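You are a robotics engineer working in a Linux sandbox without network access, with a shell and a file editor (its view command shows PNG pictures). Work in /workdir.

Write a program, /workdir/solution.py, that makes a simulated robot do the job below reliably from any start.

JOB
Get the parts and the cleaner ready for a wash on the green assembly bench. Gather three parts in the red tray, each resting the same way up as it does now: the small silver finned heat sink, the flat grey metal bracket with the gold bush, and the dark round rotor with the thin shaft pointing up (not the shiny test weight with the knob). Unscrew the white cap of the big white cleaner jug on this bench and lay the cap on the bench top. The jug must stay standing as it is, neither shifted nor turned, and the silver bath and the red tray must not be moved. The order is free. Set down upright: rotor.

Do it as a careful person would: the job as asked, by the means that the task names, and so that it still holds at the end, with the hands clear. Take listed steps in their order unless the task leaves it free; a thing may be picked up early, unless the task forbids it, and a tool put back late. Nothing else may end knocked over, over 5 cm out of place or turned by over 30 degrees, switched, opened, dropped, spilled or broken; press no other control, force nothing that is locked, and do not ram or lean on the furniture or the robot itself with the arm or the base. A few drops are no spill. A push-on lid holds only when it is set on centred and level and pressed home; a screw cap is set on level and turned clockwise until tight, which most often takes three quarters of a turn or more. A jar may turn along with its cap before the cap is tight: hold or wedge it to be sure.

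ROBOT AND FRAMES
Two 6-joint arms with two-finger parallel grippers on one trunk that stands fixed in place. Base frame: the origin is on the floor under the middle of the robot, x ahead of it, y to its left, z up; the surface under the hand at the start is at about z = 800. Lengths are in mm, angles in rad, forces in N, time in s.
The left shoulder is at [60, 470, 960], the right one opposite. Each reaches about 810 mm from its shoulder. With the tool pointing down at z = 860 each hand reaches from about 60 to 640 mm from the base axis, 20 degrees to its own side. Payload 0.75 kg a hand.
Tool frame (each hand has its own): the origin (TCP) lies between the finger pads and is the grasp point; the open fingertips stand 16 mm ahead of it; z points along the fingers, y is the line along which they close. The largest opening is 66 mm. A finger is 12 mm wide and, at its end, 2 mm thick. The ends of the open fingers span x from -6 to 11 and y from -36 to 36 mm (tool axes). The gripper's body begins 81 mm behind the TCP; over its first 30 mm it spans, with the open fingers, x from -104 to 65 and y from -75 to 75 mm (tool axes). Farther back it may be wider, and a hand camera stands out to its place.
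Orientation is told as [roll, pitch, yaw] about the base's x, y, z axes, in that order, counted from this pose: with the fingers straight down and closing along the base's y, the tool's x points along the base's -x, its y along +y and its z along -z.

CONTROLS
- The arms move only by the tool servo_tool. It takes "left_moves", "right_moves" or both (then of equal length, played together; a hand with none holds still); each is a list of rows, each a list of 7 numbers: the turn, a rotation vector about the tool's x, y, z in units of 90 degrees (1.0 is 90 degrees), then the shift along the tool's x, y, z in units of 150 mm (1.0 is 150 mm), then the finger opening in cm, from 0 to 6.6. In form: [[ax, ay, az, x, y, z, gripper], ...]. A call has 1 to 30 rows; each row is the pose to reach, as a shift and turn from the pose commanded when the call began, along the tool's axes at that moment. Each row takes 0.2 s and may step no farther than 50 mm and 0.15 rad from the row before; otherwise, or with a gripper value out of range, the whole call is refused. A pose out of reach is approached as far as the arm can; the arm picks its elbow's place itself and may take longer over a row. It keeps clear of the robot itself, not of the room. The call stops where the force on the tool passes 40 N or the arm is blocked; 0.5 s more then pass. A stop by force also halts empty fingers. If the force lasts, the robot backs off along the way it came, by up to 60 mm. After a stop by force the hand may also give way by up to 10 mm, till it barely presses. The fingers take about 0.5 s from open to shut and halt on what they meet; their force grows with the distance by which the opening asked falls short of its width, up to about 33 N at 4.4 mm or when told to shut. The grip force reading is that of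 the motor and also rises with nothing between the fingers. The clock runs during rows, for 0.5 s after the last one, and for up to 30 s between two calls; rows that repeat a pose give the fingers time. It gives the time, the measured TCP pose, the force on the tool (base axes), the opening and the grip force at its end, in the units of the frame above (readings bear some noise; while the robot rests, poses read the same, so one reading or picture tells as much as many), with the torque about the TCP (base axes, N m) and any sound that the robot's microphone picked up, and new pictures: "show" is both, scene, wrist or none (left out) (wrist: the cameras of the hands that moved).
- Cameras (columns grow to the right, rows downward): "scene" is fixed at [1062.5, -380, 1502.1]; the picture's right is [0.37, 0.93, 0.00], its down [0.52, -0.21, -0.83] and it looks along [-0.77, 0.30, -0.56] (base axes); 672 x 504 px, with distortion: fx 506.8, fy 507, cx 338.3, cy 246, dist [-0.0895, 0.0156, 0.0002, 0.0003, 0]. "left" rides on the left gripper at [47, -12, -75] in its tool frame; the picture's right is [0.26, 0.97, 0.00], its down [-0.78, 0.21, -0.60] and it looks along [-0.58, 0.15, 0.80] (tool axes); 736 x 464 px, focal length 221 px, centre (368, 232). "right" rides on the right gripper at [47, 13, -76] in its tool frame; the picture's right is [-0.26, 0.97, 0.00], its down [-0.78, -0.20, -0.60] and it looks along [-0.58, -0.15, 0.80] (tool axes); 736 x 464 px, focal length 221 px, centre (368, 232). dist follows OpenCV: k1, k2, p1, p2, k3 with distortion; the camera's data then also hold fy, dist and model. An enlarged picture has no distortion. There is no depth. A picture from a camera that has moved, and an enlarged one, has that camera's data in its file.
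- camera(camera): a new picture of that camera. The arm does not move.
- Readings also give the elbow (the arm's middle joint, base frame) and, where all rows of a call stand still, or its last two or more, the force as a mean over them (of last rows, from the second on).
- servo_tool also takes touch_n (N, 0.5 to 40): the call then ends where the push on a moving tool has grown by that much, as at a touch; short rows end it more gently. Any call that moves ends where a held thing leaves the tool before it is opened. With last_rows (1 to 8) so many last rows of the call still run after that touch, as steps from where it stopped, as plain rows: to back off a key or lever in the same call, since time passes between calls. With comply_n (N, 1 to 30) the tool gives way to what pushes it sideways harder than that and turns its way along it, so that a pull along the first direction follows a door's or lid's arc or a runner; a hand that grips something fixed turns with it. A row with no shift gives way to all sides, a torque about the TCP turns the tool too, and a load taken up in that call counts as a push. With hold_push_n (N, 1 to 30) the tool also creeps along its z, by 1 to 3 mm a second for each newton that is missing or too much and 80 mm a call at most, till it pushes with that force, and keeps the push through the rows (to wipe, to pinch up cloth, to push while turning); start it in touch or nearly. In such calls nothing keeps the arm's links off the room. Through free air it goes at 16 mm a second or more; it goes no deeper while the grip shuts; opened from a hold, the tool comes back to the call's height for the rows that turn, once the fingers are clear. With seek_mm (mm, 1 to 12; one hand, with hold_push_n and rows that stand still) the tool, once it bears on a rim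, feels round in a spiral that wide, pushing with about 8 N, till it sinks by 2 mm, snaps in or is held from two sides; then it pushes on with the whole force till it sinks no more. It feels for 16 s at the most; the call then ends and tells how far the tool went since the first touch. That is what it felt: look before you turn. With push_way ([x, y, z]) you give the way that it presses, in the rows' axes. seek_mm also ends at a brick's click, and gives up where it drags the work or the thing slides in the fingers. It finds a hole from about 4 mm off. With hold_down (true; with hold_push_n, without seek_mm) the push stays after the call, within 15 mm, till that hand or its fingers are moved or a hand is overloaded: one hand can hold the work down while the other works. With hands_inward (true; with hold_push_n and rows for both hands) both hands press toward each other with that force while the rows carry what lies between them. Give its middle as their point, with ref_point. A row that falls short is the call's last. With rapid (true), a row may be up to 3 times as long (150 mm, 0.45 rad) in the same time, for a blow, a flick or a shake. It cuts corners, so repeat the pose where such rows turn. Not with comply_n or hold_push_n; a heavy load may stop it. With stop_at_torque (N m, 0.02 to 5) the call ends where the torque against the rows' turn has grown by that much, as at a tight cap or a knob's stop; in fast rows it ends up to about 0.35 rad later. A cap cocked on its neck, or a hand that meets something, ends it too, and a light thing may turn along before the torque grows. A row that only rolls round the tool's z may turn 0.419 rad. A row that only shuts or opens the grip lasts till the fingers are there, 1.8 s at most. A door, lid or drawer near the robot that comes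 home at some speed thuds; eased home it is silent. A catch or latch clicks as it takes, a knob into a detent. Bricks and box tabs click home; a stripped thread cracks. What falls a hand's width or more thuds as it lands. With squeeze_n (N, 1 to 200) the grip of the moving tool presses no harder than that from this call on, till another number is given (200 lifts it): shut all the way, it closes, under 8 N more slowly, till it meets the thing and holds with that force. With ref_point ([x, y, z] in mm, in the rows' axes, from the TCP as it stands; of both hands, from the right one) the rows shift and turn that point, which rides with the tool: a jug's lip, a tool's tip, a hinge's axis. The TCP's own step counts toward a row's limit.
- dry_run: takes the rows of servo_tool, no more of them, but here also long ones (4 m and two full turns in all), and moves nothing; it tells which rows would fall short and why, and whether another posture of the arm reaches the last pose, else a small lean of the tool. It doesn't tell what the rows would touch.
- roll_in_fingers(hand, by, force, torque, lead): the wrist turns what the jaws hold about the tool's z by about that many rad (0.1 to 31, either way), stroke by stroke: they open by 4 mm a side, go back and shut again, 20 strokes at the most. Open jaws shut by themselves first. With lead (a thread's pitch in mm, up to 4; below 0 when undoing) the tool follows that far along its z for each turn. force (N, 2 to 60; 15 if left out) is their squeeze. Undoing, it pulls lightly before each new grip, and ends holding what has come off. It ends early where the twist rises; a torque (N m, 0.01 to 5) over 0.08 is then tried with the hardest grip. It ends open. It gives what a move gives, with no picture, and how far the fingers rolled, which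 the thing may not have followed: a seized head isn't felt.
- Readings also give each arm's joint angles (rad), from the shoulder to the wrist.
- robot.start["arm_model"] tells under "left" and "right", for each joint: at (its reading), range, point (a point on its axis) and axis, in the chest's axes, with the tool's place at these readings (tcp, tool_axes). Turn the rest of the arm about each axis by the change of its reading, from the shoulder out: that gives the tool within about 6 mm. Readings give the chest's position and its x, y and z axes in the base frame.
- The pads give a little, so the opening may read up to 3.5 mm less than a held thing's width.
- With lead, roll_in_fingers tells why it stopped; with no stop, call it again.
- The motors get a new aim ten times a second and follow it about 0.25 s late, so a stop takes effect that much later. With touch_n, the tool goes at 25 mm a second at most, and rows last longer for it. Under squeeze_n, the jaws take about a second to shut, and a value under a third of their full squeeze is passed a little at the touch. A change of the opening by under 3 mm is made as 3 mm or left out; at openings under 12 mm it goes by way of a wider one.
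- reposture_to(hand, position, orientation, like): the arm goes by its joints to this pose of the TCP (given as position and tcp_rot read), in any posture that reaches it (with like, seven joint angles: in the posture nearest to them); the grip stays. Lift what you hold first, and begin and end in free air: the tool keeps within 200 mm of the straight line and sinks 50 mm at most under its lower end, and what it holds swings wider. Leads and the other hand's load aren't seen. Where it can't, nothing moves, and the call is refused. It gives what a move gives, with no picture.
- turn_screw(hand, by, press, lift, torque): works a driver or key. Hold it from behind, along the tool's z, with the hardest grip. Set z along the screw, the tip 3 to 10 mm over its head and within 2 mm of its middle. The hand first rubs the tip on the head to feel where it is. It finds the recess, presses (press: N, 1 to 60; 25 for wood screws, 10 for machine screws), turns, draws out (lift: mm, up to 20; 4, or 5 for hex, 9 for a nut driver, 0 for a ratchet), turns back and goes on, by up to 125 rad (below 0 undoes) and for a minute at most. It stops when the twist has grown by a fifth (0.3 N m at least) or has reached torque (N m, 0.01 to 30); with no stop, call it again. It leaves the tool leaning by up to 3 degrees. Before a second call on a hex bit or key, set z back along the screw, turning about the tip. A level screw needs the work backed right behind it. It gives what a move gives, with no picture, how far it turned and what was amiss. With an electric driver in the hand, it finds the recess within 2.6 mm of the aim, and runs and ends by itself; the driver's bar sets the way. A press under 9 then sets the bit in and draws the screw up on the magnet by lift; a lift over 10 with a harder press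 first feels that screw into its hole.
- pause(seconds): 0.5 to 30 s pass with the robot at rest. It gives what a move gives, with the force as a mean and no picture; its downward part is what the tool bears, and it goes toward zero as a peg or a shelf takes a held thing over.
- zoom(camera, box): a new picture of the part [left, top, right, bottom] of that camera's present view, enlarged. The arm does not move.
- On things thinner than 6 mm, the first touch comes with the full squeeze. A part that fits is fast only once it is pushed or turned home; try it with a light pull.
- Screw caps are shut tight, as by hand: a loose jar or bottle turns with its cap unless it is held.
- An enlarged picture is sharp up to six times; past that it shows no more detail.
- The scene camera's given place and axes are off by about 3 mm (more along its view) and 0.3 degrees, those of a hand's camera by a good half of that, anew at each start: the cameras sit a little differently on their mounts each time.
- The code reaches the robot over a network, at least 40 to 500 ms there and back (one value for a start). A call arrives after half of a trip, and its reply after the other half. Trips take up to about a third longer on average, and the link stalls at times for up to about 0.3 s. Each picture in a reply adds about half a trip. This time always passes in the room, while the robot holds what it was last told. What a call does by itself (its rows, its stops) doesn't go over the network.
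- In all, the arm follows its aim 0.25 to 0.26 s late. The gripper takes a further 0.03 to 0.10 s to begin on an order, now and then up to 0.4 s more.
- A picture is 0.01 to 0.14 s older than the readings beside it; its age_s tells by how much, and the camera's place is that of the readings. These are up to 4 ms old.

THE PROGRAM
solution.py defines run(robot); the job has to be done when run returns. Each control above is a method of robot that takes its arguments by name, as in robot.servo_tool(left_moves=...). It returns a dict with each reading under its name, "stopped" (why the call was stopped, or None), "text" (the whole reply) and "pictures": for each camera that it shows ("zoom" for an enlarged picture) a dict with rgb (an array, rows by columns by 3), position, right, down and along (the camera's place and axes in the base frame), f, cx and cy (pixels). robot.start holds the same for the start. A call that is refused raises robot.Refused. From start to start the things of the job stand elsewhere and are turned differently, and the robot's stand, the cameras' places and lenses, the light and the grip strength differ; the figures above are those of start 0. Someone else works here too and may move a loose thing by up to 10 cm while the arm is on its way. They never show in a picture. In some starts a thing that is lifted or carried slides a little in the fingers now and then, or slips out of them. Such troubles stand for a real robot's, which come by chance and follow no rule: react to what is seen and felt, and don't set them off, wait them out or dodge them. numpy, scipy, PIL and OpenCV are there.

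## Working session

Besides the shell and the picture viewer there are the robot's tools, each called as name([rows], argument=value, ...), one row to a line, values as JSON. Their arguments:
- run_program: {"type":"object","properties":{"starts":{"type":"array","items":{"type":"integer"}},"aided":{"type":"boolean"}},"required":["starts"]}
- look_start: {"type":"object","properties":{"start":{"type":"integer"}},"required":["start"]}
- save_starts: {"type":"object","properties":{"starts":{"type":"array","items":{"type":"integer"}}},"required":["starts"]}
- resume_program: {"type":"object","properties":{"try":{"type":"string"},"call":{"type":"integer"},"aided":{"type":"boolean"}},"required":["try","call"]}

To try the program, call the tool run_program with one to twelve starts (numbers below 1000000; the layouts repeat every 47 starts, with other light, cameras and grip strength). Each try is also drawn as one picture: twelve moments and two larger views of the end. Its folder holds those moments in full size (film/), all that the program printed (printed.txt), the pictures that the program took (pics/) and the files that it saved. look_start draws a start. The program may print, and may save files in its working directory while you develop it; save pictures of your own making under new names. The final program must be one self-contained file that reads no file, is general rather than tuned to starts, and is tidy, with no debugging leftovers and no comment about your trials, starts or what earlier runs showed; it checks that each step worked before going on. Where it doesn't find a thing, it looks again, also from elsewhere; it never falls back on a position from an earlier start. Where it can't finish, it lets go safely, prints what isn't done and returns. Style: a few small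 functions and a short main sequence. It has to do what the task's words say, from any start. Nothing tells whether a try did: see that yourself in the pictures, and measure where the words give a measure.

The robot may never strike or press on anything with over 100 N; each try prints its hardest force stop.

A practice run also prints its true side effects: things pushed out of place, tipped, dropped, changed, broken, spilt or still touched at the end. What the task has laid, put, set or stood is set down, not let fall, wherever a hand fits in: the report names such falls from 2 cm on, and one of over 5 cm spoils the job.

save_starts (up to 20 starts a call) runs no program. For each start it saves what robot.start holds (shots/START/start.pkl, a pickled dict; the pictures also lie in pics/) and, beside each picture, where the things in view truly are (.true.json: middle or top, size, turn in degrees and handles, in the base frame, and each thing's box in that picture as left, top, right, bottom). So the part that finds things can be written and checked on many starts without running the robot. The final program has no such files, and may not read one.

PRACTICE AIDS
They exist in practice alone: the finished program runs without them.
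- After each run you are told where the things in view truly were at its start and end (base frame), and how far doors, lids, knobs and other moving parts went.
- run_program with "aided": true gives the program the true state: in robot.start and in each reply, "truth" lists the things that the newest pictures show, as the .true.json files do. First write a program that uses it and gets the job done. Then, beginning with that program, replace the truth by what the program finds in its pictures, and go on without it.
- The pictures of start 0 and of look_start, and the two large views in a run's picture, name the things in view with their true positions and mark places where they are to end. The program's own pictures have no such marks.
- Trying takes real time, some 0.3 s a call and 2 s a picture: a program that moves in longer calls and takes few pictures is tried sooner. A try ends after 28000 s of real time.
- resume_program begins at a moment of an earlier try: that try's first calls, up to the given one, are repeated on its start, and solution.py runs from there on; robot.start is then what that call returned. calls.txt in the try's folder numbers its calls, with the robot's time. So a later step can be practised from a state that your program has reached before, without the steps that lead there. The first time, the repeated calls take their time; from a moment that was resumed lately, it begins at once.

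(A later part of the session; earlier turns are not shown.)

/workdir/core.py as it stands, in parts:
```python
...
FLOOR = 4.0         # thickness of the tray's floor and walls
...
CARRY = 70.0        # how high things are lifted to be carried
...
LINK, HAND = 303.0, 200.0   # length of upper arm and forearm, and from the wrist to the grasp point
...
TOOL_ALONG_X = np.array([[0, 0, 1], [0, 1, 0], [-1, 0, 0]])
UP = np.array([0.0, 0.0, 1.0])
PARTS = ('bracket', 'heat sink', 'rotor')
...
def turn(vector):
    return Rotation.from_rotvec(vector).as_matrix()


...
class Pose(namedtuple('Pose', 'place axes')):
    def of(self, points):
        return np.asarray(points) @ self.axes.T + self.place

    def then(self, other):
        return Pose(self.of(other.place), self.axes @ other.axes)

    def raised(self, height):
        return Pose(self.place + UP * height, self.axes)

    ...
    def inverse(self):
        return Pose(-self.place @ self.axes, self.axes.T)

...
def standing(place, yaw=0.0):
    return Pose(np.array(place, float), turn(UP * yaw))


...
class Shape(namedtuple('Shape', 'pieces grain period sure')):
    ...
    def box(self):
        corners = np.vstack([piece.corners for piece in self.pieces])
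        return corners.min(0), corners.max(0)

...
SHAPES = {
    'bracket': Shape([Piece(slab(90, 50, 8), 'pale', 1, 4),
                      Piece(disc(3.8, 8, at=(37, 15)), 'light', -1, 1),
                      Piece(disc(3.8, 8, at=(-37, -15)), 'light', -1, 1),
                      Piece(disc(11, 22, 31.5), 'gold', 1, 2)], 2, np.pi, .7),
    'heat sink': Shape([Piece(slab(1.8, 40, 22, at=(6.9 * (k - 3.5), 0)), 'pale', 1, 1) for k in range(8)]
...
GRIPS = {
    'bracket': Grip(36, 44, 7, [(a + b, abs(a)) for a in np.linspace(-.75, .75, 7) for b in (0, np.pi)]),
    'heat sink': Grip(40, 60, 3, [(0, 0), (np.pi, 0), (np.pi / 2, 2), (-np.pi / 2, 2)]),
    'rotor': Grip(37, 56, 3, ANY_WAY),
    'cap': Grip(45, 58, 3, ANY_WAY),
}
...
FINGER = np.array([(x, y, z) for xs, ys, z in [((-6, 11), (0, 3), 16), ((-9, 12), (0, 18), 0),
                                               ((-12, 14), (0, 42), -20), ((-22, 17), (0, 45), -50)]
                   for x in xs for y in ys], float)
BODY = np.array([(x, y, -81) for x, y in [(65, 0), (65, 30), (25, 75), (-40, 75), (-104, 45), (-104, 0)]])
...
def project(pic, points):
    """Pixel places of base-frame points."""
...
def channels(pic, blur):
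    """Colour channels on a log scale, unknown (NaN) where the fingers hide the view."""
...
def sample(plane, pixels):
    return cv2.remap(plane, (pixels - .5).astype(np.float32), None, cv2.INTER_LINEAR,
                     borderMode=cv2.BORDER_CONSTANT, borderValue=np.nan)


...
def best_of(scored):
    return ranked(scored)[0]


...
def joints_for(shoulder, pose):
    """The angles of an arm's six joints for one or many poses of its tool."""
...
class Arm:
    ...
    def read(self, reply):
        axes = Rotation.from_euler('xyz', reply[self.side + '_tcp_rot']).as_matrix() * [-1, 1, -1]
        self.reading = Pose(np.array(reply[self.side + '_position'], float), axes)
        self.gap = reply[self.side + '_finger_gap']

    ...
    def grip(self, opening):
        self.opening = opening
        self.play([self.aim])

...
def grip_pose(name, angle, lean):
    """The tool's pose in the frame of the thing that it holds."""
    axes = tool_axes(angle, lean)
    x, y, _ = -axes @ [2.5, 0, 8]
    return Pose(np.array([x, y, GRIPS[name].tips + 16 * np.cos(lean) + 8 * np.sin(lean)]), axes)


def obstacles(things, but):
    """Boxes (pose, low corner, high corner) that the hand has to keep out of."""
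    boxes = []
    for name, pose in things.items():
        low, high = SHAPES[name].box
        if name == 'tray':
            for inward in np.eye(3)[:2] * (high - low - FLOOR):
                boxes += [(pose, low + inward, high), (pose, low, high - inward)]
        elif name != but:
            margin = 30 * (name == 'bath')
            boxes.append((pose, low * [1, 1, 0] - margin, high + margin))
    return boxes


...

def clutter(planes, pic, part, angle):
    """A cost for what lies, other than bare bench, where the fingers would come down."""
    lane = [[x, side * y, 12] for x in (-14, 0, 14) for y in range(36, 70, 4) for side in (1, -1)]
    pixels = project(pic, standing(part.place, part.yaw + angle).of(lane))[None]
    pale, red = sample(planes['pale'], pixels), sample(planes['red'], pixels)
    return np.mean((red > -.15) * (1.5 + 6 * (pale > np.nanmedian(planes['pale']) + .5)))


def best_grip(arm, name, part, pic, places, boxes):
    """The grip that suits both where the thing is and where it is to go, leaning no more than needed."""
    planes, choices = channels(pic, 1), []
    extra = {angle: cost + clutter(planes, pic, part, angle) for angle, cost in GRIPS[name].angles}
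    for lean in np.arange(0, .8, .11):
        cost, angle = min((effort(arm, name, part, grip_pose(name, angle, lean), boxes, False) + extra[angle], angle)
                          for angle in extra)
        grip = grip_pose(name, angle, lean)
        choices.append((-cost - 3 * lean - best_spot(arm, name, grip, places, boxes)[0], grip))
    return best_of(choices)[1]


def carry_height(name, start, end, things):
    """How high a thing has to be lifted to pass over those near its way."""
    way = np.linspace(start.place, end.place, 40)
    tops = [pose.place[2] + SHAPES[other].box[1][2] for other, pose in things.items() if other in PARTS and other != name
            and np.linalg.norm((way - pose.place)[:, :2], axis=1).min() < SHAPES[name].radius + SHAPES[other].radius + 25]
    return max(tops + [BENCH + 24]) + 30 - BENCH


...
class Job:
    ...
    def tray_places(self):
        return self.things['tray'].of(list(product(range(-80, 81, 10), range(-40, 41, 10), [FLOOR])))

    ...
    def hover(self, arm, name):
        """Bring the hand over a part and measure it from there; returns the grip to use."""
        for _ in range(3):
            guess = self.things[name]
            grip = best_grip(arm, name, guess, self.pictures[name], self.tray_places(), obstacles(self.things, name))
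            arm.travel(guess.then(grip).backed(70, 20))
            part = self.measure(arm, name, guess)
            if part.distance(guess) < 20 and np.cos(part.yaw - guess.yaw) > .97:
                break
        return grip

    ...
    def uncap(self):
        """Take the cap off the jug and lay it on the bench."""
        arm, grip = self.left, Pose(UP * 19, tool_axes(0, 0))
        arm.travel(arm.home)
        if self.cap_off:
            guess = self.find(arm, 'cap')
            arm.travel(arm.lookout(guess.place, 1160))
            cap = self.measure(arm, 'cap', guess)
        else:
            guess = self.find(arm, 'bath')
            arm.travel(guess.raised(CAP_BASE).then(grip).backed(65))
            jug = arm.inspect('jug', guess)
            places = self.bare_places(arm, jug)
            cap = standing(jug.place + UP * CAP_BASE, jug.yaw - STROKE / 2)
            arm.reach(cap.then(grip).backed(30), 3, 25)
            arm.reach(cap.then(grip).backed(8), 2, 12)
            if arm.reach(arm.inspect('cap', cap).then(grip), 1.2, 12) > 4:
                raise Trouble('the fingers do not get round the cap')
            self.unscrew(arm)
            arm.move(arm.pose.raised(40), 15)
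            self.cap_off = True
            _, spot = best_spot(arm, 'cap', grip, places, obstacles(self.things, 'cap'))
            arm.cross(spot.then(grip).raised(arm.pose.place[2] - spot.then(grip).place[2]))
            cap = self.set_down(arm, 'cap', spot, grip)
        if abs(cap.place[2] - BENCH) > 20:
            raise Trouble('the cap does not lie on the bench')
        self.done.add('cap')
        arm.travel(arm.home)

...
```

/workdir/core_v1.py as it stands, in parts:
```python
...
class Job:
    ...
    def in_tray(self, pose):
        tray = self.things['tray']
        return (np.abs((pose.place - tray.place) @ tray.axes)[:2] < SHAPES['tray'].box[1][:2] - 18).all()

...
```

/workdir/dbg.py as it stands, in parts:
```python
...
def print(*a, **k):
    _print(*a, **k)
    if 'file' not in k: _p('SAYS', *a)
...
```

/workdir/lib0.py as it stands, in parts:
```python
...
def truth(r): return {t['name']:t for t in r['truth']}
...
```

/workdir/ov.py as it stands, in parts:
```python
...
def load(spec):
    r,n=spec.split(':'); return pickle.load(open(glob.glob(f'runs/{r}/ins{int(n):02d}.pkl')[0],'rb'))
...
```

```bash
cd /workdir; python - <<'E'
s=open('core.py').read()
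a=s.index("def obstacles(things, but):"); b=s.index("def clutter(")
s=s[:a]+'''def in_tray(things, points):
    return (np.abs(things['tray'].inverse.of(points)[..., :2]) < SHAPES['tray'].box[1][:2]).all()


def obstacles(things, but, place):
    """Boxes (pose, low corner, high corner) that a hand at work near `place` has to keep out of."""
    boxes = []
    for name, pose in things.items():
        low, high = SHAPES[name].box + np.array([-100 * UP, 0 * UP]) + 30 * (name == 'bath') * np.array([[-1], [1]])
        if name == 'tray' and in_tray(things, place):
            walls = np.array([[1, 0, 0], [-1, 0, 0], [0, 1, 0], [0, -1, 0]]) * (high - low - FLOOR)
            boxes += [(pose, low + wall, high + wall) for wall in walls]
        elif name != but:
            boxes.append((pose, low, high))
    return boxes


def crowding(points, boxes):
    """A cost for each set of points that rises steeply as it nears the boxes."""
    total = 0
    for pose, low, high in boxes:
        local = pose.inverse.of(points)
        total = total + np.exp((12 - np.maximum(low - local, local - high).max(-1).min(-1)) / 4)
    return total


def strain(arm, places, axes):
    """A cost for tool poses that leave the arm stretched, twisted or near its wrist's dead point."""
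    total = 0
    for lift in (0, CARRY):
        pose = Pose(places + UP * lift, axes)
        *_, roll, bend, spin = joints_for(arm.shoulder, pose).T
        length = np.linalg.norm(pose.place - HAND * axes[..., 2] - arm.shoulder, axis=-1)
        limits = [(length - 565) / 12, (BEND - bend) / .1, (abs(roll) - ROLL) / .15, (abs(spin) - 2.3) / .15]
        total = total + sum(excess.clip(0) ** 2 for excess in np.array(limits)) + .15 * spin ** 2
    return total


def effort(arm, name, spots, grip, things, placing):
    """The cost of taking or setting down a thing at each of these poses with this grip."""
    half = np.vstack([FINGER + [0, GRIPS[name].width / 2 + (6 if placing else 12), 0], BODY])
    points = grip.of(np.vstack([half, half * [1, -1, 1]]))
    if placing:
        low, high = SHAPES[name].box
        points = np.vstack([points, list(product(*np.linspace(low, high, 4).T[:2], [10]))])
    points = points @ spots.axes.swapaxes(-1, -2) + spots.place[..., None, :]
    return (strain(arm, spots.place + spots.axes @ grip.place, spots.axes @ grip.axes)
            + crowding(points, obstacles(things, name, spots.place)))


def best_spot(arm, name, grip, places, things):
    """The cost and pose of the easiest way to stand the thing at one of these places, near ones first."""
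    axes = turn(np.outer(np.arange(24) * np.pi / 12, UP))
    spots = Pose(np.repeat(places, len(axes), 0), np.tile(axes, (len(places), 1, 1)))
    far = np.linalg.norm(spots.place - arm.shoulder, axis=1)
    costs = effort(arm, name, spots, grip, things, True) + NEAR * (far - far.min())
    k = costs.argmin()
    return costs[k], Pose(spots.place[k], spots.axes[k])


'''+s[b:]
s=s.replace("def best_grip(arm, name, part, pic, places, boxes):","def best_grip(arm, name, pic, places, things):")
s=s.replace("    planes, choices = channels(pic, 1), []\n    extra","    part, planes, choices = things[name], channels(pic, 1), []\n    extra")
s=s.replace("grip_pose(name, angle, lean), boxes, False)","grip_pose(name, angle, lean), things, False)")
s=s.replace("best_spot(arm, name, grip, places, boxes)[0]","best_spot(arm, name, grip, places, things)[0]")
s=s.replace("best_grip(arm, name, guess, self.pictures[name], self.tray_places(), obstacles(self.things, name))","best_grip(arm, name, self.pictures[name], self.tray_places(), self.things)")
s=s.replace("self.tray_places(), obstacles(self.things, name))","self.tray_places(), self.things)")
s=s.replace("places, obstacles(self.things, 'cap'))","places, self.things)")
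s=s.replace("UP = np.array([0.0, 0.0, 1.0])","BEND, ROLL, NEAR = .38, 1.15, .01\nUP = np.array([0.0, 0.0, 1.0])")
open('core.py','w').write(s)
E
cat > t14.py <<'E'
import sys,pickle,time,numpy as np,dev,core as C
from itertools import product
from multiprocessing import Pool
class Rb: pass
TN={'heat sink':'heat sink','bracket':'bracket','rotor':'magnet rotor','tray':'tray','bath':'cleaner jug cap'}
def setup(s):
    r=Rb(); r.start=pickle.load(open(f'shots/{s}/start.pkl','rb')); job=C.Job(r); T=dev.truth(s)
    for k,v in TN.items():
        if v in T: job.things[k]=C.standing([*T[v]['centre'][:2],800],np.radians(T[v]['yaw']))
    return job
def clear(arm,name,spot,grip,things,placing):
    c=C.effort(arm,name,spot,grip,things,placing)-C.strain(arm,*spot.then(grip)); return 12-4*np.log(max(c,1e-3))
def one(a):
    s,t,order,par=a
    for k,v in par.items(): setattr(C,k,v)
    job=setup(s); arm=job.right; out=[]
    if t is not None:
        o=setup(t); d=np.array(BT[t]+[0])-np.array(BT[s]+[0])
        for n in C.PARTS: job.things[n]=C.Pose(job.things[n].place+d,job.things[n].axes)
        job.things['tray']=o.things['tray']; job.things['bath']=o.things['bath']
    pic=job.robot.start['pictures']['scene']
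    if t is not None: C.clutter=lambda *a:0
    for n in order:
        g=C.best_grip(arm,n,pic,job.tray_places(),job.things)
        _,spot=C.best_spot(arm,n,g,job.tray_places(),job.things)
        row=[np.arccos(-g.axes[2,2]),np.degrees(g.yaw)]
        for p,pl in ((job.things[n],False),(spot,True)):
            tool=p.then(g); q=C.joints_for(arm.shoulder,tool); L=np.linalg.norm(tool.place-200*tool.axes[:,2]-arm.shoulder)
            row+=[clear(arm,n,p,g,job.things,pl),L,q[3],q[4],q[5]]
        out.append(row); job.things[n]=spot
    return np.array(out)
BT={s:dev.truth(s).get('assembly bench top',{'top':[604,250]})['top'][:2] for s in range(34)}
def show(s,order,o): print(s,' | '.join(f"{n[:3]} l{r[0]:.2f} a{r[1]:4.0f} pick c{r[2]:3.0f} L{r[3]:.0f} q{r[4]:4.1f},{r[5]:.2f} put c{r[7]:3.0f} L{r[8]:.0f}" for n,r in zip(order,o)))
if __name__=='__main__':
    S=[5,29,7,9,2,31,3,16,27,18,4,1]
    with Pool(2) as P:
        for order in [('bracket','heat sink','rotor'),('heat sink','bracket','rotor')]:
            t=time.time(); R=P.map(one,[(s,None,order,{}) for s in S])
            for s,o in zip(S,R): show(s,order,o)
            print(time.time()-t)
E
python t14.py
```

```text
5 bra l0.55 a  29 pick c 40 L332 q 1.0,0.37 put c 13 L563 | hea l0.77 a -90 pick c 40 L474 q 0.9,1.04 put c  1 L581 | rot l0.77 a  60 pick c 20 L565 q 0.1,0.44 put c -2 L616
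29 bra l0.66 a 180 pick c 40 L513 q-0.8,0.81 put c 11 L563 | hea l0.77 a  90 pick c 40 L376 q-1.0,1.00 put c  4 L606 | rot l0.77 a  -0 pick c 29 L490 q-0.9,0.37 put c -1 L617
7 bra l0.33 a 180 pick c 40 L483 q 0.3,0.86 put c 16 L558 | hea l0.66 a 180 pick c 40 L525 q 0.7,1.11 put c  8 L565 | rot l0.66 a-165 pick c 40 L562 q 0.3,0.59 put c  2 L567
9 bra l0.44 a  -0 pick c 15 L559 q 0.4,0.99 put c 18 L539 | hea l0.66 a  -0 pick c 40 L514 q 0.7,1.12 put c  5 L573 | rot l0.77 a -15 pick c 40 L589 q 0.0,0.57 put c -1 L560
2 bra l0.44 a  -0 pick c 40 L494 q 0.4,0.72 put c 18 L557 | hea l0.55 a 180 pick c 40 L392 q 0.4,0.26 put c  7 L557 | rot l0.77 a  -0 pick c 20 L559 q 0.3,0.44 put c  5 L571
31 bra l0.44 a 180 pick c 40 L541 q 0.5,1.22 put c 14 L552 | hea l0.66 a 180 pick c 40 L477 q-0.8,0.89 put c  6 L571 | rot l0.77 a 150 pick c 32 L539 q-0.3,0.36 put c  3 L600
3 bra l0.33 a  -0 pick c 40 L510 q-0.3,0.92 put c 19 L557 | hea l0.66 a  90 pick c 40 L374 q-0.7,1.06 put c 11 L564 | rot l0.77 a-105 pick c 30 L530 q 0.8,0.51 put c  7 L568
16 bra l0.22 a 180 pick c 32 L484 q 0.2,0.97 put c 17 L555 | hea l0.55 a  90 pick c 40 L369 q-0.7,0.96 put c  9 L565 | rot l0.77 a  15 pick c 40 L589 q 0.1,0.57 put c  1 L574
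27 bra l0.33 a -14 pick c 29 L442 q 0.3,0.73 put c 18 L549 | hea l0.66 a -90 pick c 40 L372 q-0.8,1.01 put c 13 L554 | rot l0.66 a -90 pick c 40 L542 q 0.7,0.76 put c  5 L557
18 bra l0.44 a 151 pick c 40 L552 q 0.4,0.92 put c 18 L540 | hea l0.55 a  -0 pick c 40 L492 q-0.6,1.17 put c 12 L562 | rot l0.77 a  60 pick c 11 L573 q-0.0,0.48 put c  2 L564
4 bra l0.33 a 180 pick c 29 L520 q 0.4,1.12 put c 19 L553 | hea l0.44 a -90 pick c 22 L482 q 0.1,0.57 put c 11 L558 | rot l0.66 a 180 pick c 40 L524 q 0.0,0.42 put c  5 L563
1 bra l0.33 a  14 pick c 40 L556 q-0.1,0.93 put c 17 L551 | hea l0.44 a  -0 pick c 40 L450 q 0.5,1.00 put c 13 L561 | rot l0.77 a 105 pick c  8 L580 q-0.7,0.76 put c  4 L562
30.47189712524414
5 hea l0.55 a 180 pick c 40 L417 q-0.7,0.42 put c 10 L556 | bra l0.77 a -43 pick c 40 L336 q-1.3,0.69 put c  4 L564 | rot l0.77 a  60 pick c 20 L565 q 0.1,0.44 put c  1 L570
29 hea l0.55 a 180 pick c 40 L301 q 1.1,0.26 put c  9 L561 | bra l0.77 a 180 pick c 40 L503 q-1.0,0.79 put c  3 L577 | rot l0.77 a  -0 pick c 29 L490 q-0.9,0.37 put c  0 L581
7 hea l0.22 a 180 pick c 40 L544 q 0.2,1.17 put c 14 L557 | bra l0.66 a 180 pick c 40 L447 q 0.9,0.73 put c 13 L561 | rot l0.66 a-165 pick c 40 L562 q 0.3,0.59 put c  2 L515
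9 hea l0.22 a -90 pick c 27 L502 q-0.1,0.88 put c 16 L551 | bra l0.66 a  -0 pick c 40 L532 q 0.7,0.80 put c 13 L555 | rot l0.77 a -15 pick c 40 L589 q 0.0,0.57 put c -2 L504
2 hea l0.33 a 180 pick c 40 L434 q 0.1,0.59 put c 15 L558 | bra l0.66 a  -0 pick c 40 L462 q 0.9,0.54 put c 16 L563 | rot l0.77 a  -0 pick c 20 L559 q 0.3,0.44 put c  5 L550
31 hea l0.33 a 180 pick c 40 L503 q-0.4,0.96 put c 13 L560 | bra l0.77 a 180 pick c 40 L541 q 0.8,1.31 put c 11 L565 | rot l0.66 a 150 pick c 31 L556 q-0.2,0.55 put c  3 L543
3 hea l0.22 a 180 pick c 40 L324 q 0.0,0.52 put c 14 L557 | bra l0.55 a  -0 pick c 40 L484 q-0.7,0.78 put c 14 L563 | rot l0.55 a-120 pick c 22 L554 q 0.1,0.67 put c  5 L547
16 hea l0.11 a 180 pick c 40 L351 q 0.0,0.68 put c 15 L556 | bra l0.55 a 180 pick c 40 L460 q 0.7,0.90 put c 14 L552 | rot l0.77 a  15 pick c 40 L589 q 0.1,0.57 put c  1 L577
27 hea l0.22 a  -0 pick c 31 L335 q 0.1,0.54 put c 15 L554 | bra l0.55 a  -0 pick c 40 L433 q 0.7,0.77 put c 14 L559 | rot l0.55 a -90 pick c 40 L556 q 0.5,0.86 put c 10 L556
18 hea l0.22 a  -0 pick c 32 L488 q-0.3,1.07 put c 14 L557 | bra l0.55 a 151 pick c 40 L536 q 0.5,0.80 put c 15 L558 | rot l0.77 a  60 pick c 11 L573 q-0.0,0.48 put c  4 L512
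4 hea l0.22 a -90 pick c 20 L527 q 0.0,0.94 put c 16 L550 | bra l0.55 a 180 pick c 32 L515 q 0.6,1.14 put c 15 L552 | rot l0.55 a 180 pick c 40 L544 q 0.0,0.62 put c  8 L546
1 hea l0.22 a  -0 pick c 34 L453 q 0.3,0.96 put c 15 L554 | bra l0.55 a  -0 pick c 40 L521 q-0.4,0.64 put c 14 L543 | rot l0.66 a 120 pick c  6 L578 q-0.3,0.69 put c  7 L533
30.218261241912842
```

```bash
cd /workdir; sed -i 's|(length - 565) / 12|(length - 575) / 10|' core.py; cat > t15.py <<'E'
from t14 import *
if __name__=='__main__':
    S=[5,29,7,9,2,31,3,16,27,18,4,1]
    with Pool(2) as P:
        for order,near in [(('rotor','bracket','heat sink'),-.02),(('rotor','heat sink','bracket'),-.02)]:
            t=time.time(); R=P.map(one,[(s,None,order,{'NEAR':near}) for s in S])
            for s,o in zip(S,R): show(s,order,o)
            print(time.time()-t)
E
python t15.py
```

```text
5 rot l0.77 a  60 pick c 20 L565 q 0.1,0.44 put c 12 L569 | bra l0.66 a  43 pick c 40 L338 q 1.2,0.57 put c  4 L535 | hea l0.77 a -90 pick c 40 L474 q 0.9,1.04 put c -1 L605
29 rot l0.77 a  -0 pick c 30 L490 q-0.9,0.37 put c 12 L572 | bra l0.66 a 180 pick c 40 L513 q-0.8,0.81 put c -1 L566 | hea l0.77 a  90 pick c 40 L376 q-1.0,1.00 put c  3 L598
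7 rot l0.66 a-165 pick c 39 L562 q 0.3,0.59 put c 17 L566 | bra l0.33 a 180 pick c 40 L483 q 0.3,0.86 put c 12 L562 | hea l0.77 a 180 pick c 40 L523 q 0.9,1.14 put c  3 L589
9 rot l0.77 a -15 pick c 29 L589 q 0.0,0.57 put c 15 L569 | bra l0.33 a -14 pick c 17 L564 q 0.2,1.02 put c 16 L569 | hea l0.66 a  -0 pick c 40 L514 q 0.7,1.12 put c -3 L542
2 rot l0.77 a -30 pick c 22 L570 q-0.6,0.60 put c 14 L567 | bra l0.44 a  -0 pick c 40 L494 q 0.4,0.72 put c 17 L562 | hea l0.55 a 180 pick c 40 L392 q 0.4,0.26 put c  7 L564
31 rot l0.66 a 150 pick c 22 L556 q-0.2,0.55 put c 23 L567 | bra l0.44 a 180 pick c 40 L541 q 0.5,1.22 put c  8 L550 | hea l0.77 a 180 pick c 40 L471 q-1.0,0.91 put c  3 L570
3 rot l0.55 a-120 pick c 20 L554 q 0.1,0.67 put c 30 L567 | bra l0.33 a  -0 pick c 40 L510 q-0.3,0.92 put c 11 L551 | hea l0.55 a  90 pick c 40 L371 q-0.7,0.99 put c  8 L570
16 rot l0.77 a  15 pick c 40 L589 q 0.1,0.57 put c 13 L570 | bra l0.22 a 180 pick c 32 L484 q 0.2,0.97 put c 20 L565 | hea l0.77 a  90 pick c 40 L375 q-0.9,1.11 put c  3 L582
27 rot l0.55 a -90 pick c 27 L556 q 0.5,0.86 put c 20 L567 | bra l0.33 a -14 pick c 29 L442 q 0.3,0.73 put c 15 L551 | hea l0.55 a -90 pick c 40 L371 q-0.7,0.94 put c  6 L569
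18 rot l0.77 a  60 pick c 11 L573 q-0.0,0.48 put c 14 L556 | bra l0.44 a 151 pick c 40 L552 q 0.4,0.92 put c 17 L562 | hea l0.55 a  -0 pick c 40 L492 q-0.6,1.17 put c  8 L571
4 rot l0.44 a 180 pick c 35 L565 q 0.0,0.83 put c 36 L566 | bra l0.22 a 180 pick c 40 L523 q 0.2,1.13 put c  9 L563 | hea l0.55 a 180 pick c 20 L570 q-0.6,1.39 put c  8 L565
1 rot l0.77 a 105 pick c  9 L580 q-0.7,0.76 put c 14 L536 | bra l0.33 a  -0 pick c 40 L560 q-0.2,0.98 put c 16 L560 | hea l0.44 a  -0 pick c 40 L450 q 0.5,1.00 put c 10 L561
32.87721514701843
5 rot l0.77 a  60 pick c 20 L565 q 0.1,0.44 put c 12 L569 | hea l0.44 a 180 pick c 40 L436 q-0.4,0.54 put c  8 L570 | bra l0.77 a -43 pick c 40 L336 q-1.3,0.69 put c -0 L585
29 rot l0.77 a  -0 pick c 30 L490 q-0.9,0.37 put c 12 L572 | hea l0.66 a  90 pick c 40 L376 q-0.9,0.93 put c  5 L541 | bra l0.77 a 180 pick c 40 L503 q-1.0,0.79 put c -2 L601
7 rot l0.66 a-165 pick c 39 L562 q 0.3,0.59 put c 17 L566 | hea l0.22 a 180 pick c 40 L544 q 0.2,1.17 put c 16 L566 | bra l0.77 a 180 pick c 40 L438 q 1.1,0.75 put c -1 L579
9 rot l0.77 a -15 pick c 29 L589 q 0.0,0.57 put c 15 L569 | hea l0.22 a -90 pick c 27 L502 q-0.1,0.88 put c 16 L564 | bra l0.44 a  -0 pick c 40 L559 q 0.4,0.99 put c -1 L573
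2 rot l0.77 a -30 pick c 22 L570 q-0.6,0.60 put c 14 L567 | hea l0.44 a 180 pick c 40 L412 q 0.2,0.42 put c 17 L564 | bra l0.22 a  -0 pick c 40 L531 q 0.1,1.00 put c  0 L572
31 rot l0.66 a 150 pick c 22 L556 q-0.2,0.55 put c 23 L567 | hea l0.44 a 180 pick c 40 L493 q-0.5,0.91 put c 12 L563 | bra l0.77 a 180 pick c 40 L541 q 0.8,1.31 put c -2 L576
3 rot l0.55 a-120 pick c 20 L554 q 0.1,0.67 put c 30 L567 | hea l0.22 a 180 pick c 40 L324 q 0.0,0.52 put c 15 L563 | bra l0.77 a  -0 pick c 40 L463 q-1.1,0.76 put c  1 L592
16 rot l0.77 a  15 pick c 40 L589 q 0.1,0.57 put c 13 L570 | hea l0.22 a 180 pick c 40 L328 q 0.1,0.53 put c 18 L565 | bra l0.66 a 180 pick c 40 L454 q 0.8,0.92 put c -1 L561
27 rot l0.55 a -90 pick c 27 L556 q 0.5,0.86 put c 20 L567 | hea l0.22 a  -0 pick c 31 L335 q 0.1,0.54 put c 15 L564 | bra l0.77 a  -0 pick c 40 L417 q 1.1,0.81 put c -0 L592
18 rot l0.77 a  60 pick c 11 L573 q-0.0,0.48 put c 14 L556 | hea l0.33 a  -0 pick c 34 L489 q-0.4,1.09 put c 20 L567 | bra l0.44 a 151 pick c 40 L552 q 0.4,0.92 put c  2 L555
4 rot l0.44 a 180 pick c 35 L565 q 0.0,0.83 put c 36 L566 | hea l0.22 a 180 pick c 40 L568 q-0.2,1.32 put c 13 L569 | bra l0.66 a 180 pick c 40 L514 q 0.7,1.17 put c  2 L545
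1 rot l0.77 a 105 pick c  9 L580 q-0.7,0.76 put c 14 L536 | hea l0.22 a  -0 pick c 34 L453 q 0.3,0.96 put c 18 L563 | bra l0.55 a  -0 pick c 40 L521 q-0.4,0.64 put c  3 L536
30.199865341186523
```

```bash
cd /workdir; python - <<'E'
s=open('core.py').read()
a=s.index("def obstacles(things, but, place):"); b=s.index("def carry_height(")
s=s[:a]+'''def obstacles(things, but, place):
    """Boxes (pose, low corner, high corner) that a hand at work near `place` has to keep out of."""
    boxes = []
    for name, pose in things.items():
        low, high = SHAPES[name].box
        if name == 'tray' and in_tray(things, place):
            walls = np.array([[1, 0, 0], [-1, 0, 0], [0, 1, 0], [0, -1, 0]]) * (high - low - FLOOR)
            boxes += [(pose, low + wall, high + wall) for wall in walls]
        elif name != but:
            margin = 30 * (name == 'bath')
            boxes.append((pose, low - margin, high + margin))
    return boxes


def crowding(points, pose, low, high):
    """A cost for each set of points that rises steeply as it nears a box that stands on the bench."""
    x, y, z = np.moveaxis(pose.inverse.of(points), -1, 0)
    gap = np.max([low[0] - x, x - high[0], low[1] - y, y - high[1], z - high[2]], 0)
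    return np.exp((12 - gap.min(-1)) / 4)


def strain(arm, tool):
    """A cost for tool poses that leave the arm stretched, twisted or near its wrist's dead point."""
    total = 0
    for pose in (tool, tool.raised(CARRY)):
        *_, roll, bend, spin = joints_for(arm.shoulder, pose).T
        length = np.linalg.norm(pose.place - HAND * pose.axes[..., 2] - arm.shoulder, axis=-1)
        excess = np.array([(length - 575) / 10, (.38 - bend) / .1, (abs(roll) - 1.15) / .15, (abs(spin) - 2.3) / .15])
        total = total + (excess.clip(0) ** 2).sum(0) + .15 * spin ** 2
    return total


def hand_points(name, grip, spots, holding):
    """Points on the hand, and on the thing if it is held, for each of the thing's poses."""
    half = np.vstack([FINGER + [0, GRIPS[name].width / 2 + (6 if holding else 12), 0], BODY])
    points = grip.of(np.vstack([half, half * [1, -1, 1]]))
    if holding:
        points = np.vstack([points, list(product(*np.linspace(*SHAPES[name].box, 4).T[:2], [0]))])
    return points @ spots.axes.swapaxes(-1, -2) + spots.place[..., None, :]


def effort(arm, name, grip, spots, things, holding):
    """The cost of taking or setting down a thing at each of these poses with this grip."""
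    points = hand_points(name, grip, spots, holding)
    return (strain(arm, Pose(spots.place + spots.axes @ grip.place, spots.axes @ grip.axes))
            + sum(crowding(points, *box) for box in obstacles(things, name, spots.place)))


def spots_at(places):
    """All the ways to stand a thing at these places."""
    axes = turn(np.outer(np.arange(24) * np.pi / 12, UP))
    return Pose(np.repeat(places, len(axes), 0), np.tile(axes, (len(places), 1, 1)))


def best_spot(arm, name, grip, places, things):
    """The easiest way to stand the thing at one of these places."""
    spots = spots_at(places)
    k = np.argmin(effort(arm, name, grip, spots, things, True) + np.linalg.norm(spots.place - arm.pose.place, axis=1) / 500)
    return Pose(spots.place[k], spots.axes[k])


def clutter(planes, pic, part, angle):
    """A cost for what lies, other than bare bench, where the fingers would come down."""
    lane = [[x, side * y, 12] for x in (-14, 0, 14) for y in range(36, 70, 4) for side in (1, -1)]
    pixels = project(pic, standing(part.place, part.yaw + angle).of(lane))[None]
    pale, red = sample(planes['pale'], pixels), sample(planes['red'], pixels)
    return np.mean((red > -.15) * (1.5 + 6 * (pale > np.nanmedian(planes['pale']) + .5)))


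def offers(arm, name, pic, places, things):
    """A varied choice of good ways to bring a part to one of these places: (cost, grip, spot) for each."""
    part, planes, spots = things[name], channels(pic, 1), spots_at(places)
    extra = {angle: cost + clutter(planes, pic, part, angle) for angle, cost in GRIPS[name].angles}
    grips, costs = [], []
    for lean in np.arange(0, .8, .11):
        cost, angle = min((effort(arm, name, grip_pose(name, angle, lean), part, things, False) + extra[angle], angle)
                          for angle in extra)
        grips.append(grip_pose(name, angle, lean))
        costs.append(cost + 3 * lean + effort(arm, name, grips[-1], spots, things, True))
    chosen = np.argsort(costs - np.random.gumbel(size=np.shape(costs)) * TEMP, axis=None)[:COUNT]
    return [(costs[i][k], grips[i], Pose(spots.place[k], spots.axes[k]))
            for i, k in zip(*np.unravel_index(chosen, np.shape(costs)))]


def plan(choices):
    """The order and the offers, one for each part, with which the parts get least in the hand's way."""
    clash, plans = {}, []
    for early, late in permutations(choices, 2):
        points = np.array([hand_points(late, grip, spot, True) for _, grip, spot in choices[late]])
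        clash[early, late] = np.array([crowding(points, spot, *SHAPES[early].box) for *_, spot in choices[early]])
    for order in permutations(choices):
        picks = np.ix_(*(range(len(choices[name])) for name in order))
        total = sum(np.array([cost for cost, *_ in choices[name]])[pick] for name, pick in zip(order, picks))
        for (early, i), (late, k) in combinations(zip(order, picks), 2):
            total = total + clash[early, late][i, k]
        best = np.unravel_index(total.argmin(), total.shape)
        plans.append((-total.min(), [(name, *choices[name][k][1:]) for name, k in zip(order, best)]))
    return best_of(plans)[1]


'''+s[b:]
s=s.replace("from itertools import product","from itertools import combinations, permutations, product")
s=s.replace("BEND, ROLL, NEAR = .38, 1.15, .01\n","TEMP, COUNT = 1.5, 200\n")
open('core.py','w').write(s)
E
cat > t15.py <<'E'
from t14 import *
def clear(arm,name,spot,grip,things,placing):
    pts=C.hand_points(name,grip,spot,placing); return min(12-4*np.log(C.crowding(pts,*b)) for b in C.obstacles(things,name,spot.place))
def one(a):
    s,par=a
    for k,v in par.items(): setattr(C,k,v)
    job=setup(s); arm=job.right; out=[]; order=[]; pic=job.robot.start['pictures']['scene']; left=list(C.PARTS); ts=[]
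    while left:
        t=time.time(); ch={n:C.offers(arm,n,pic,job.tray_places(),job.things) for n in left}; t1=time.time()
        n,g,spot=C.plan(ch)[0]; ts+=[t1-t,time.time()-t1]
        row=[np.arccos(-g.axes[2,2]),np.degrees(g.yaw)]
        for p,pl in ((job.things[n],False),(spot,True)):
            tool=p.then(g); q=C.joints_for(arm.shoulder,tool); L=np.linalg.norm(tool.place-200*tool.axes[:,2]-arm.shoulder)
            row+=[clear(arm,n,p,g,job.things,pl),L,q[3],q[4],q[5]]
        out.append(row); job.things[n]=spot; left.remove(n); order.append(n)
    return order,np.array(out),ts
if __name__=='__main__':
    S=[5,29,7,9,2,31,3,16,27,18,4,1]
    with Pool(2) as P:
        for par in [dict(TEMP=1.5),dict(TEMP=4)]:
            t=time.time(); R=P.map(one,[(s,par) for s in S])
            for s,(order,o,ts) in zip(S,R): show(s,order,o)
            print(time.time()-t,np.round(ts,1))
E
OMP_NUM_THREADS=1 python t15.py
```

```text
5 bra l0.77 a -43 pick c 44 L336 q-1.3,0.69 put c  8 L564 | rot l0.77 a  60 pick c 20 L565 q 0.1,0.44 put c  6 L570 | hea l0.55 a 180 pick c 63 L417 q-0.7,0.42 put c 12 L557
29 hea l0.77 a  90 pick c128 L376 q-1.0,1.00 put c  7 L577 | bra l0.77 a 180 pick c111 L503 q-1.0,0.79 put c  7 L592 | rot l0.55 a  15 pick c 36 L518 q-0.1,0.54 put c  9 L559
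7 rot l0.66 a-165 pick c 39 L562 q 0.3,0.59 put c 16 L535 | hea l0.33 a 180 pick c 45 L538 q 0.4,1.13 put c 15 L558 | bra l0.77 a 180 pick c206 L438 q 1.1,0.75 put c 11 L570
9 rot l0.77 a -15 pick c 29 L589 q 0.0,0.57 put c  6 L571 | hea l0.11 a -90 pick c 26 L523 q-0.0,1.05 put c  9 L565 | bra l0.55 a  -0 pick c233 L545 q 0.5,0.88 put c 11 L562
2 rot l0.77 a -30 pick c 22 L570 q-0.6,0.60 put c 15 L569 | hea l0.44 a 180 pick c 86 L412 q 0.2,0.42 put c 13 L577 | bra l0.33 a  -0 pick c166 L512 q 0.2,0.85 put c 15 L569
31 rot l0.55 a 150 pick c 30 L575 q-0.1,0.77 put c 13 L555 | hea l0.33 a 180 pick c 50 L503 q-0.4,0.96 put c 14 L571 | bra l0.77 a 180 pick c269 L541 q 0.8,1.31 put c 11 L559
3 rot l0.55 a-120 pick c 22 L554 q 0.1,0.67 put c 13 L532 | hea l0.22 a 180 pick c 91 L324 q 0.0,0.52 put c 16 L565 | bra l0.66 a  -0 pick c 91 L472 q-0.9,0.75 put c 15 L562
16 rot l0.77 a  15 pick c 66 L589 q 0.1,0.57 put c 14 L570 | hea l0.22 a 180 pick c 52 L328 q 0.1,0.53 put c 10 L536 | bra l0.33 a 180 pick c135 L475 q 0.4,0.93 put c  8 L564
27 rot l0.66 a -90 pick c 25 L542 q 0.7,0.76 put c 21 L565 | hea l0.33 a  -0 pick c 33 L313 q 0.2,0.39 put c 14 L569 | bra l0.33 a  -0 pick c200 L454 q 0.4,0.83 put c 12 L550
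18 rot l0.77 a  60 pick c 11 L573 q-0.0,0.48 put c 15 L556 | hea l0.44 a  -0 pick c 36 L490 q-0.5,1.13 put c 18 L562 | bra l0.33 a 151 pick c131 L568 q 0.2,1.07 put c 18 L561
4 rot l0.55 a 180 pick c 24 L544 q 0.0,0.62 put c 24 L569 | hea l0.44 a 180 pick c 39 L569 q-0.4,1.36 put c 14 L531 | bra l0.33 a 180 pick c154 L520 q 0.4,1.12 put c 13 L549
1 rot l0.77 a 105 pick c  9 L580 q-0.7,0.76 put c 15 L545 | hea l0.33 a  -0 pick c 34 L451 q 0.4,0.97 put c 17 L559 | bra l0.33 a  -0 pick c152 L560 q-0.2,0.98 put c 17 L560
38.09249305725098 [2.3 0.7 1.4 0.1 0.7 0. ]
5 rot l0.77 a  60 pick c 20 L565 q 0.1,0.44 put c 13 L573 | bra l0.77 a -43 pick c 44 L336 q-1.3,0.69 put c 11 L572 | hea l0.55 a 180 pick c 63 L417 q-0.7,0.42 put c  7 L575
29 hea l0.77 a  90 pick c128 L376 q-1.0,1.00 put c  7 L577 | bra l0.77 a 180 pick c111 L503 q-1.0,0.79 put c  7 L578 | rot l0.55 a  15 pick c 36 L518 q-0.1,0.54 put c  7 L572
7 bra l0.77 a 180 pick c 89 L438 q 1.1,0.75 put c 11 L566 | hea l0.33 a 180 pick c 66 L538 q 0.4,1.13 put c 11 L557 | rot l0.66 a-165 pick c189 L562 q 0.3,0.59 put c 10 L557
9 rot l0.77 a -15 pick c 29 L589 q 0.0,0.57 put c 15 L509 | bra l0.66 a  -0 pick c 10 L532 q 0.7,0.80 put c 11 L574 | hea l0.11 a  -0 pick c123 L536 q 0.1,1.17 put c  9 L563
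2 rot l0.77 a -30 pick c 22 L570 q-0.6,0.60 put c 14 L571 | hea l0.44 a 180 pick c 86 L412 q 0.2,0.42 put c 11 L567 | bra l0.44 a  -0 pick c177 L494 q 0.4,0.72 put c 13 L559
31 bra l0.77 a 180 pick c 66 L541 q 0.8,1.31 put c 13 L573 | rot l0.66 a 150 pick c 23 L556 q-0.2,0.55 put c 10 L548 | hea l0.33 a 180 pick c 70 L503 q-0.4,0.96 put c 15 L563
3 hea l0.22 a 180 pick c 91 L324 q 0.0,0.52 put c 11 L557 | rot l0.55 a-120 pick c 22 L554 q 0.1,0.67 put c 13 L560 | bra l0.66 a  -0 pick c 91 L472 q-0.9,0.75 put c 13 L562
16 rot l0.77 a  15 pick c 66 L589 q 0.1,0.57 put c 14 L570 | bra l0.55 a 180 pick c 27 L460 q 0.7,0.90 put c 16 L573 | hea l0.22 a 180 pick c101 L328 q 0.1,0.53 put c 13 L551
27 rot l0.66 a -90 pick c 25 L542 q 0.7,0.76 put c 26 L565 | bra l0.33 a -14 pick c 29 L442 q 0.3,0.73 put c 11 L562 | hea l0.22 a  -0 pick c215 L335 q 0.1,0.54 put c 10 L565
18 rot l0.77 a  60 pick c 11 L573 q-0.0,0.48 put c 15 L564 | hea l0.44 a  -0 pick c 36 L490 q-0.5,1.13 put c 16 L562 | bra l0.33 a 151 pick c131 L568 q 0.2,1.07 put c 18 L561
4 rot l0.44 a 180 pick c 35 L565 q 0.0,0.83 put c 15 L561 | hea l0.22 a 180 pick c 49 L568 q-0.2,1.32 put c 16 L550 | bra l0.55 a 180 pick c180 L515 q 0.6,1.14 put c 15 L563
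1 rot l0.77 a 105 pick c  9 L580 q-0.7,0.76 put c 15 L549 | hea l0.33 a  -0 pick c 34 L451 q 0.4,0.97 put c 17 L564 | bra l0.33 a  -0 pick c152 L560 q-0.2,0.98 put c 17 L560
37.477882862091064 [2.5 0.8 1.6 0.1 0.9 0. ]
```

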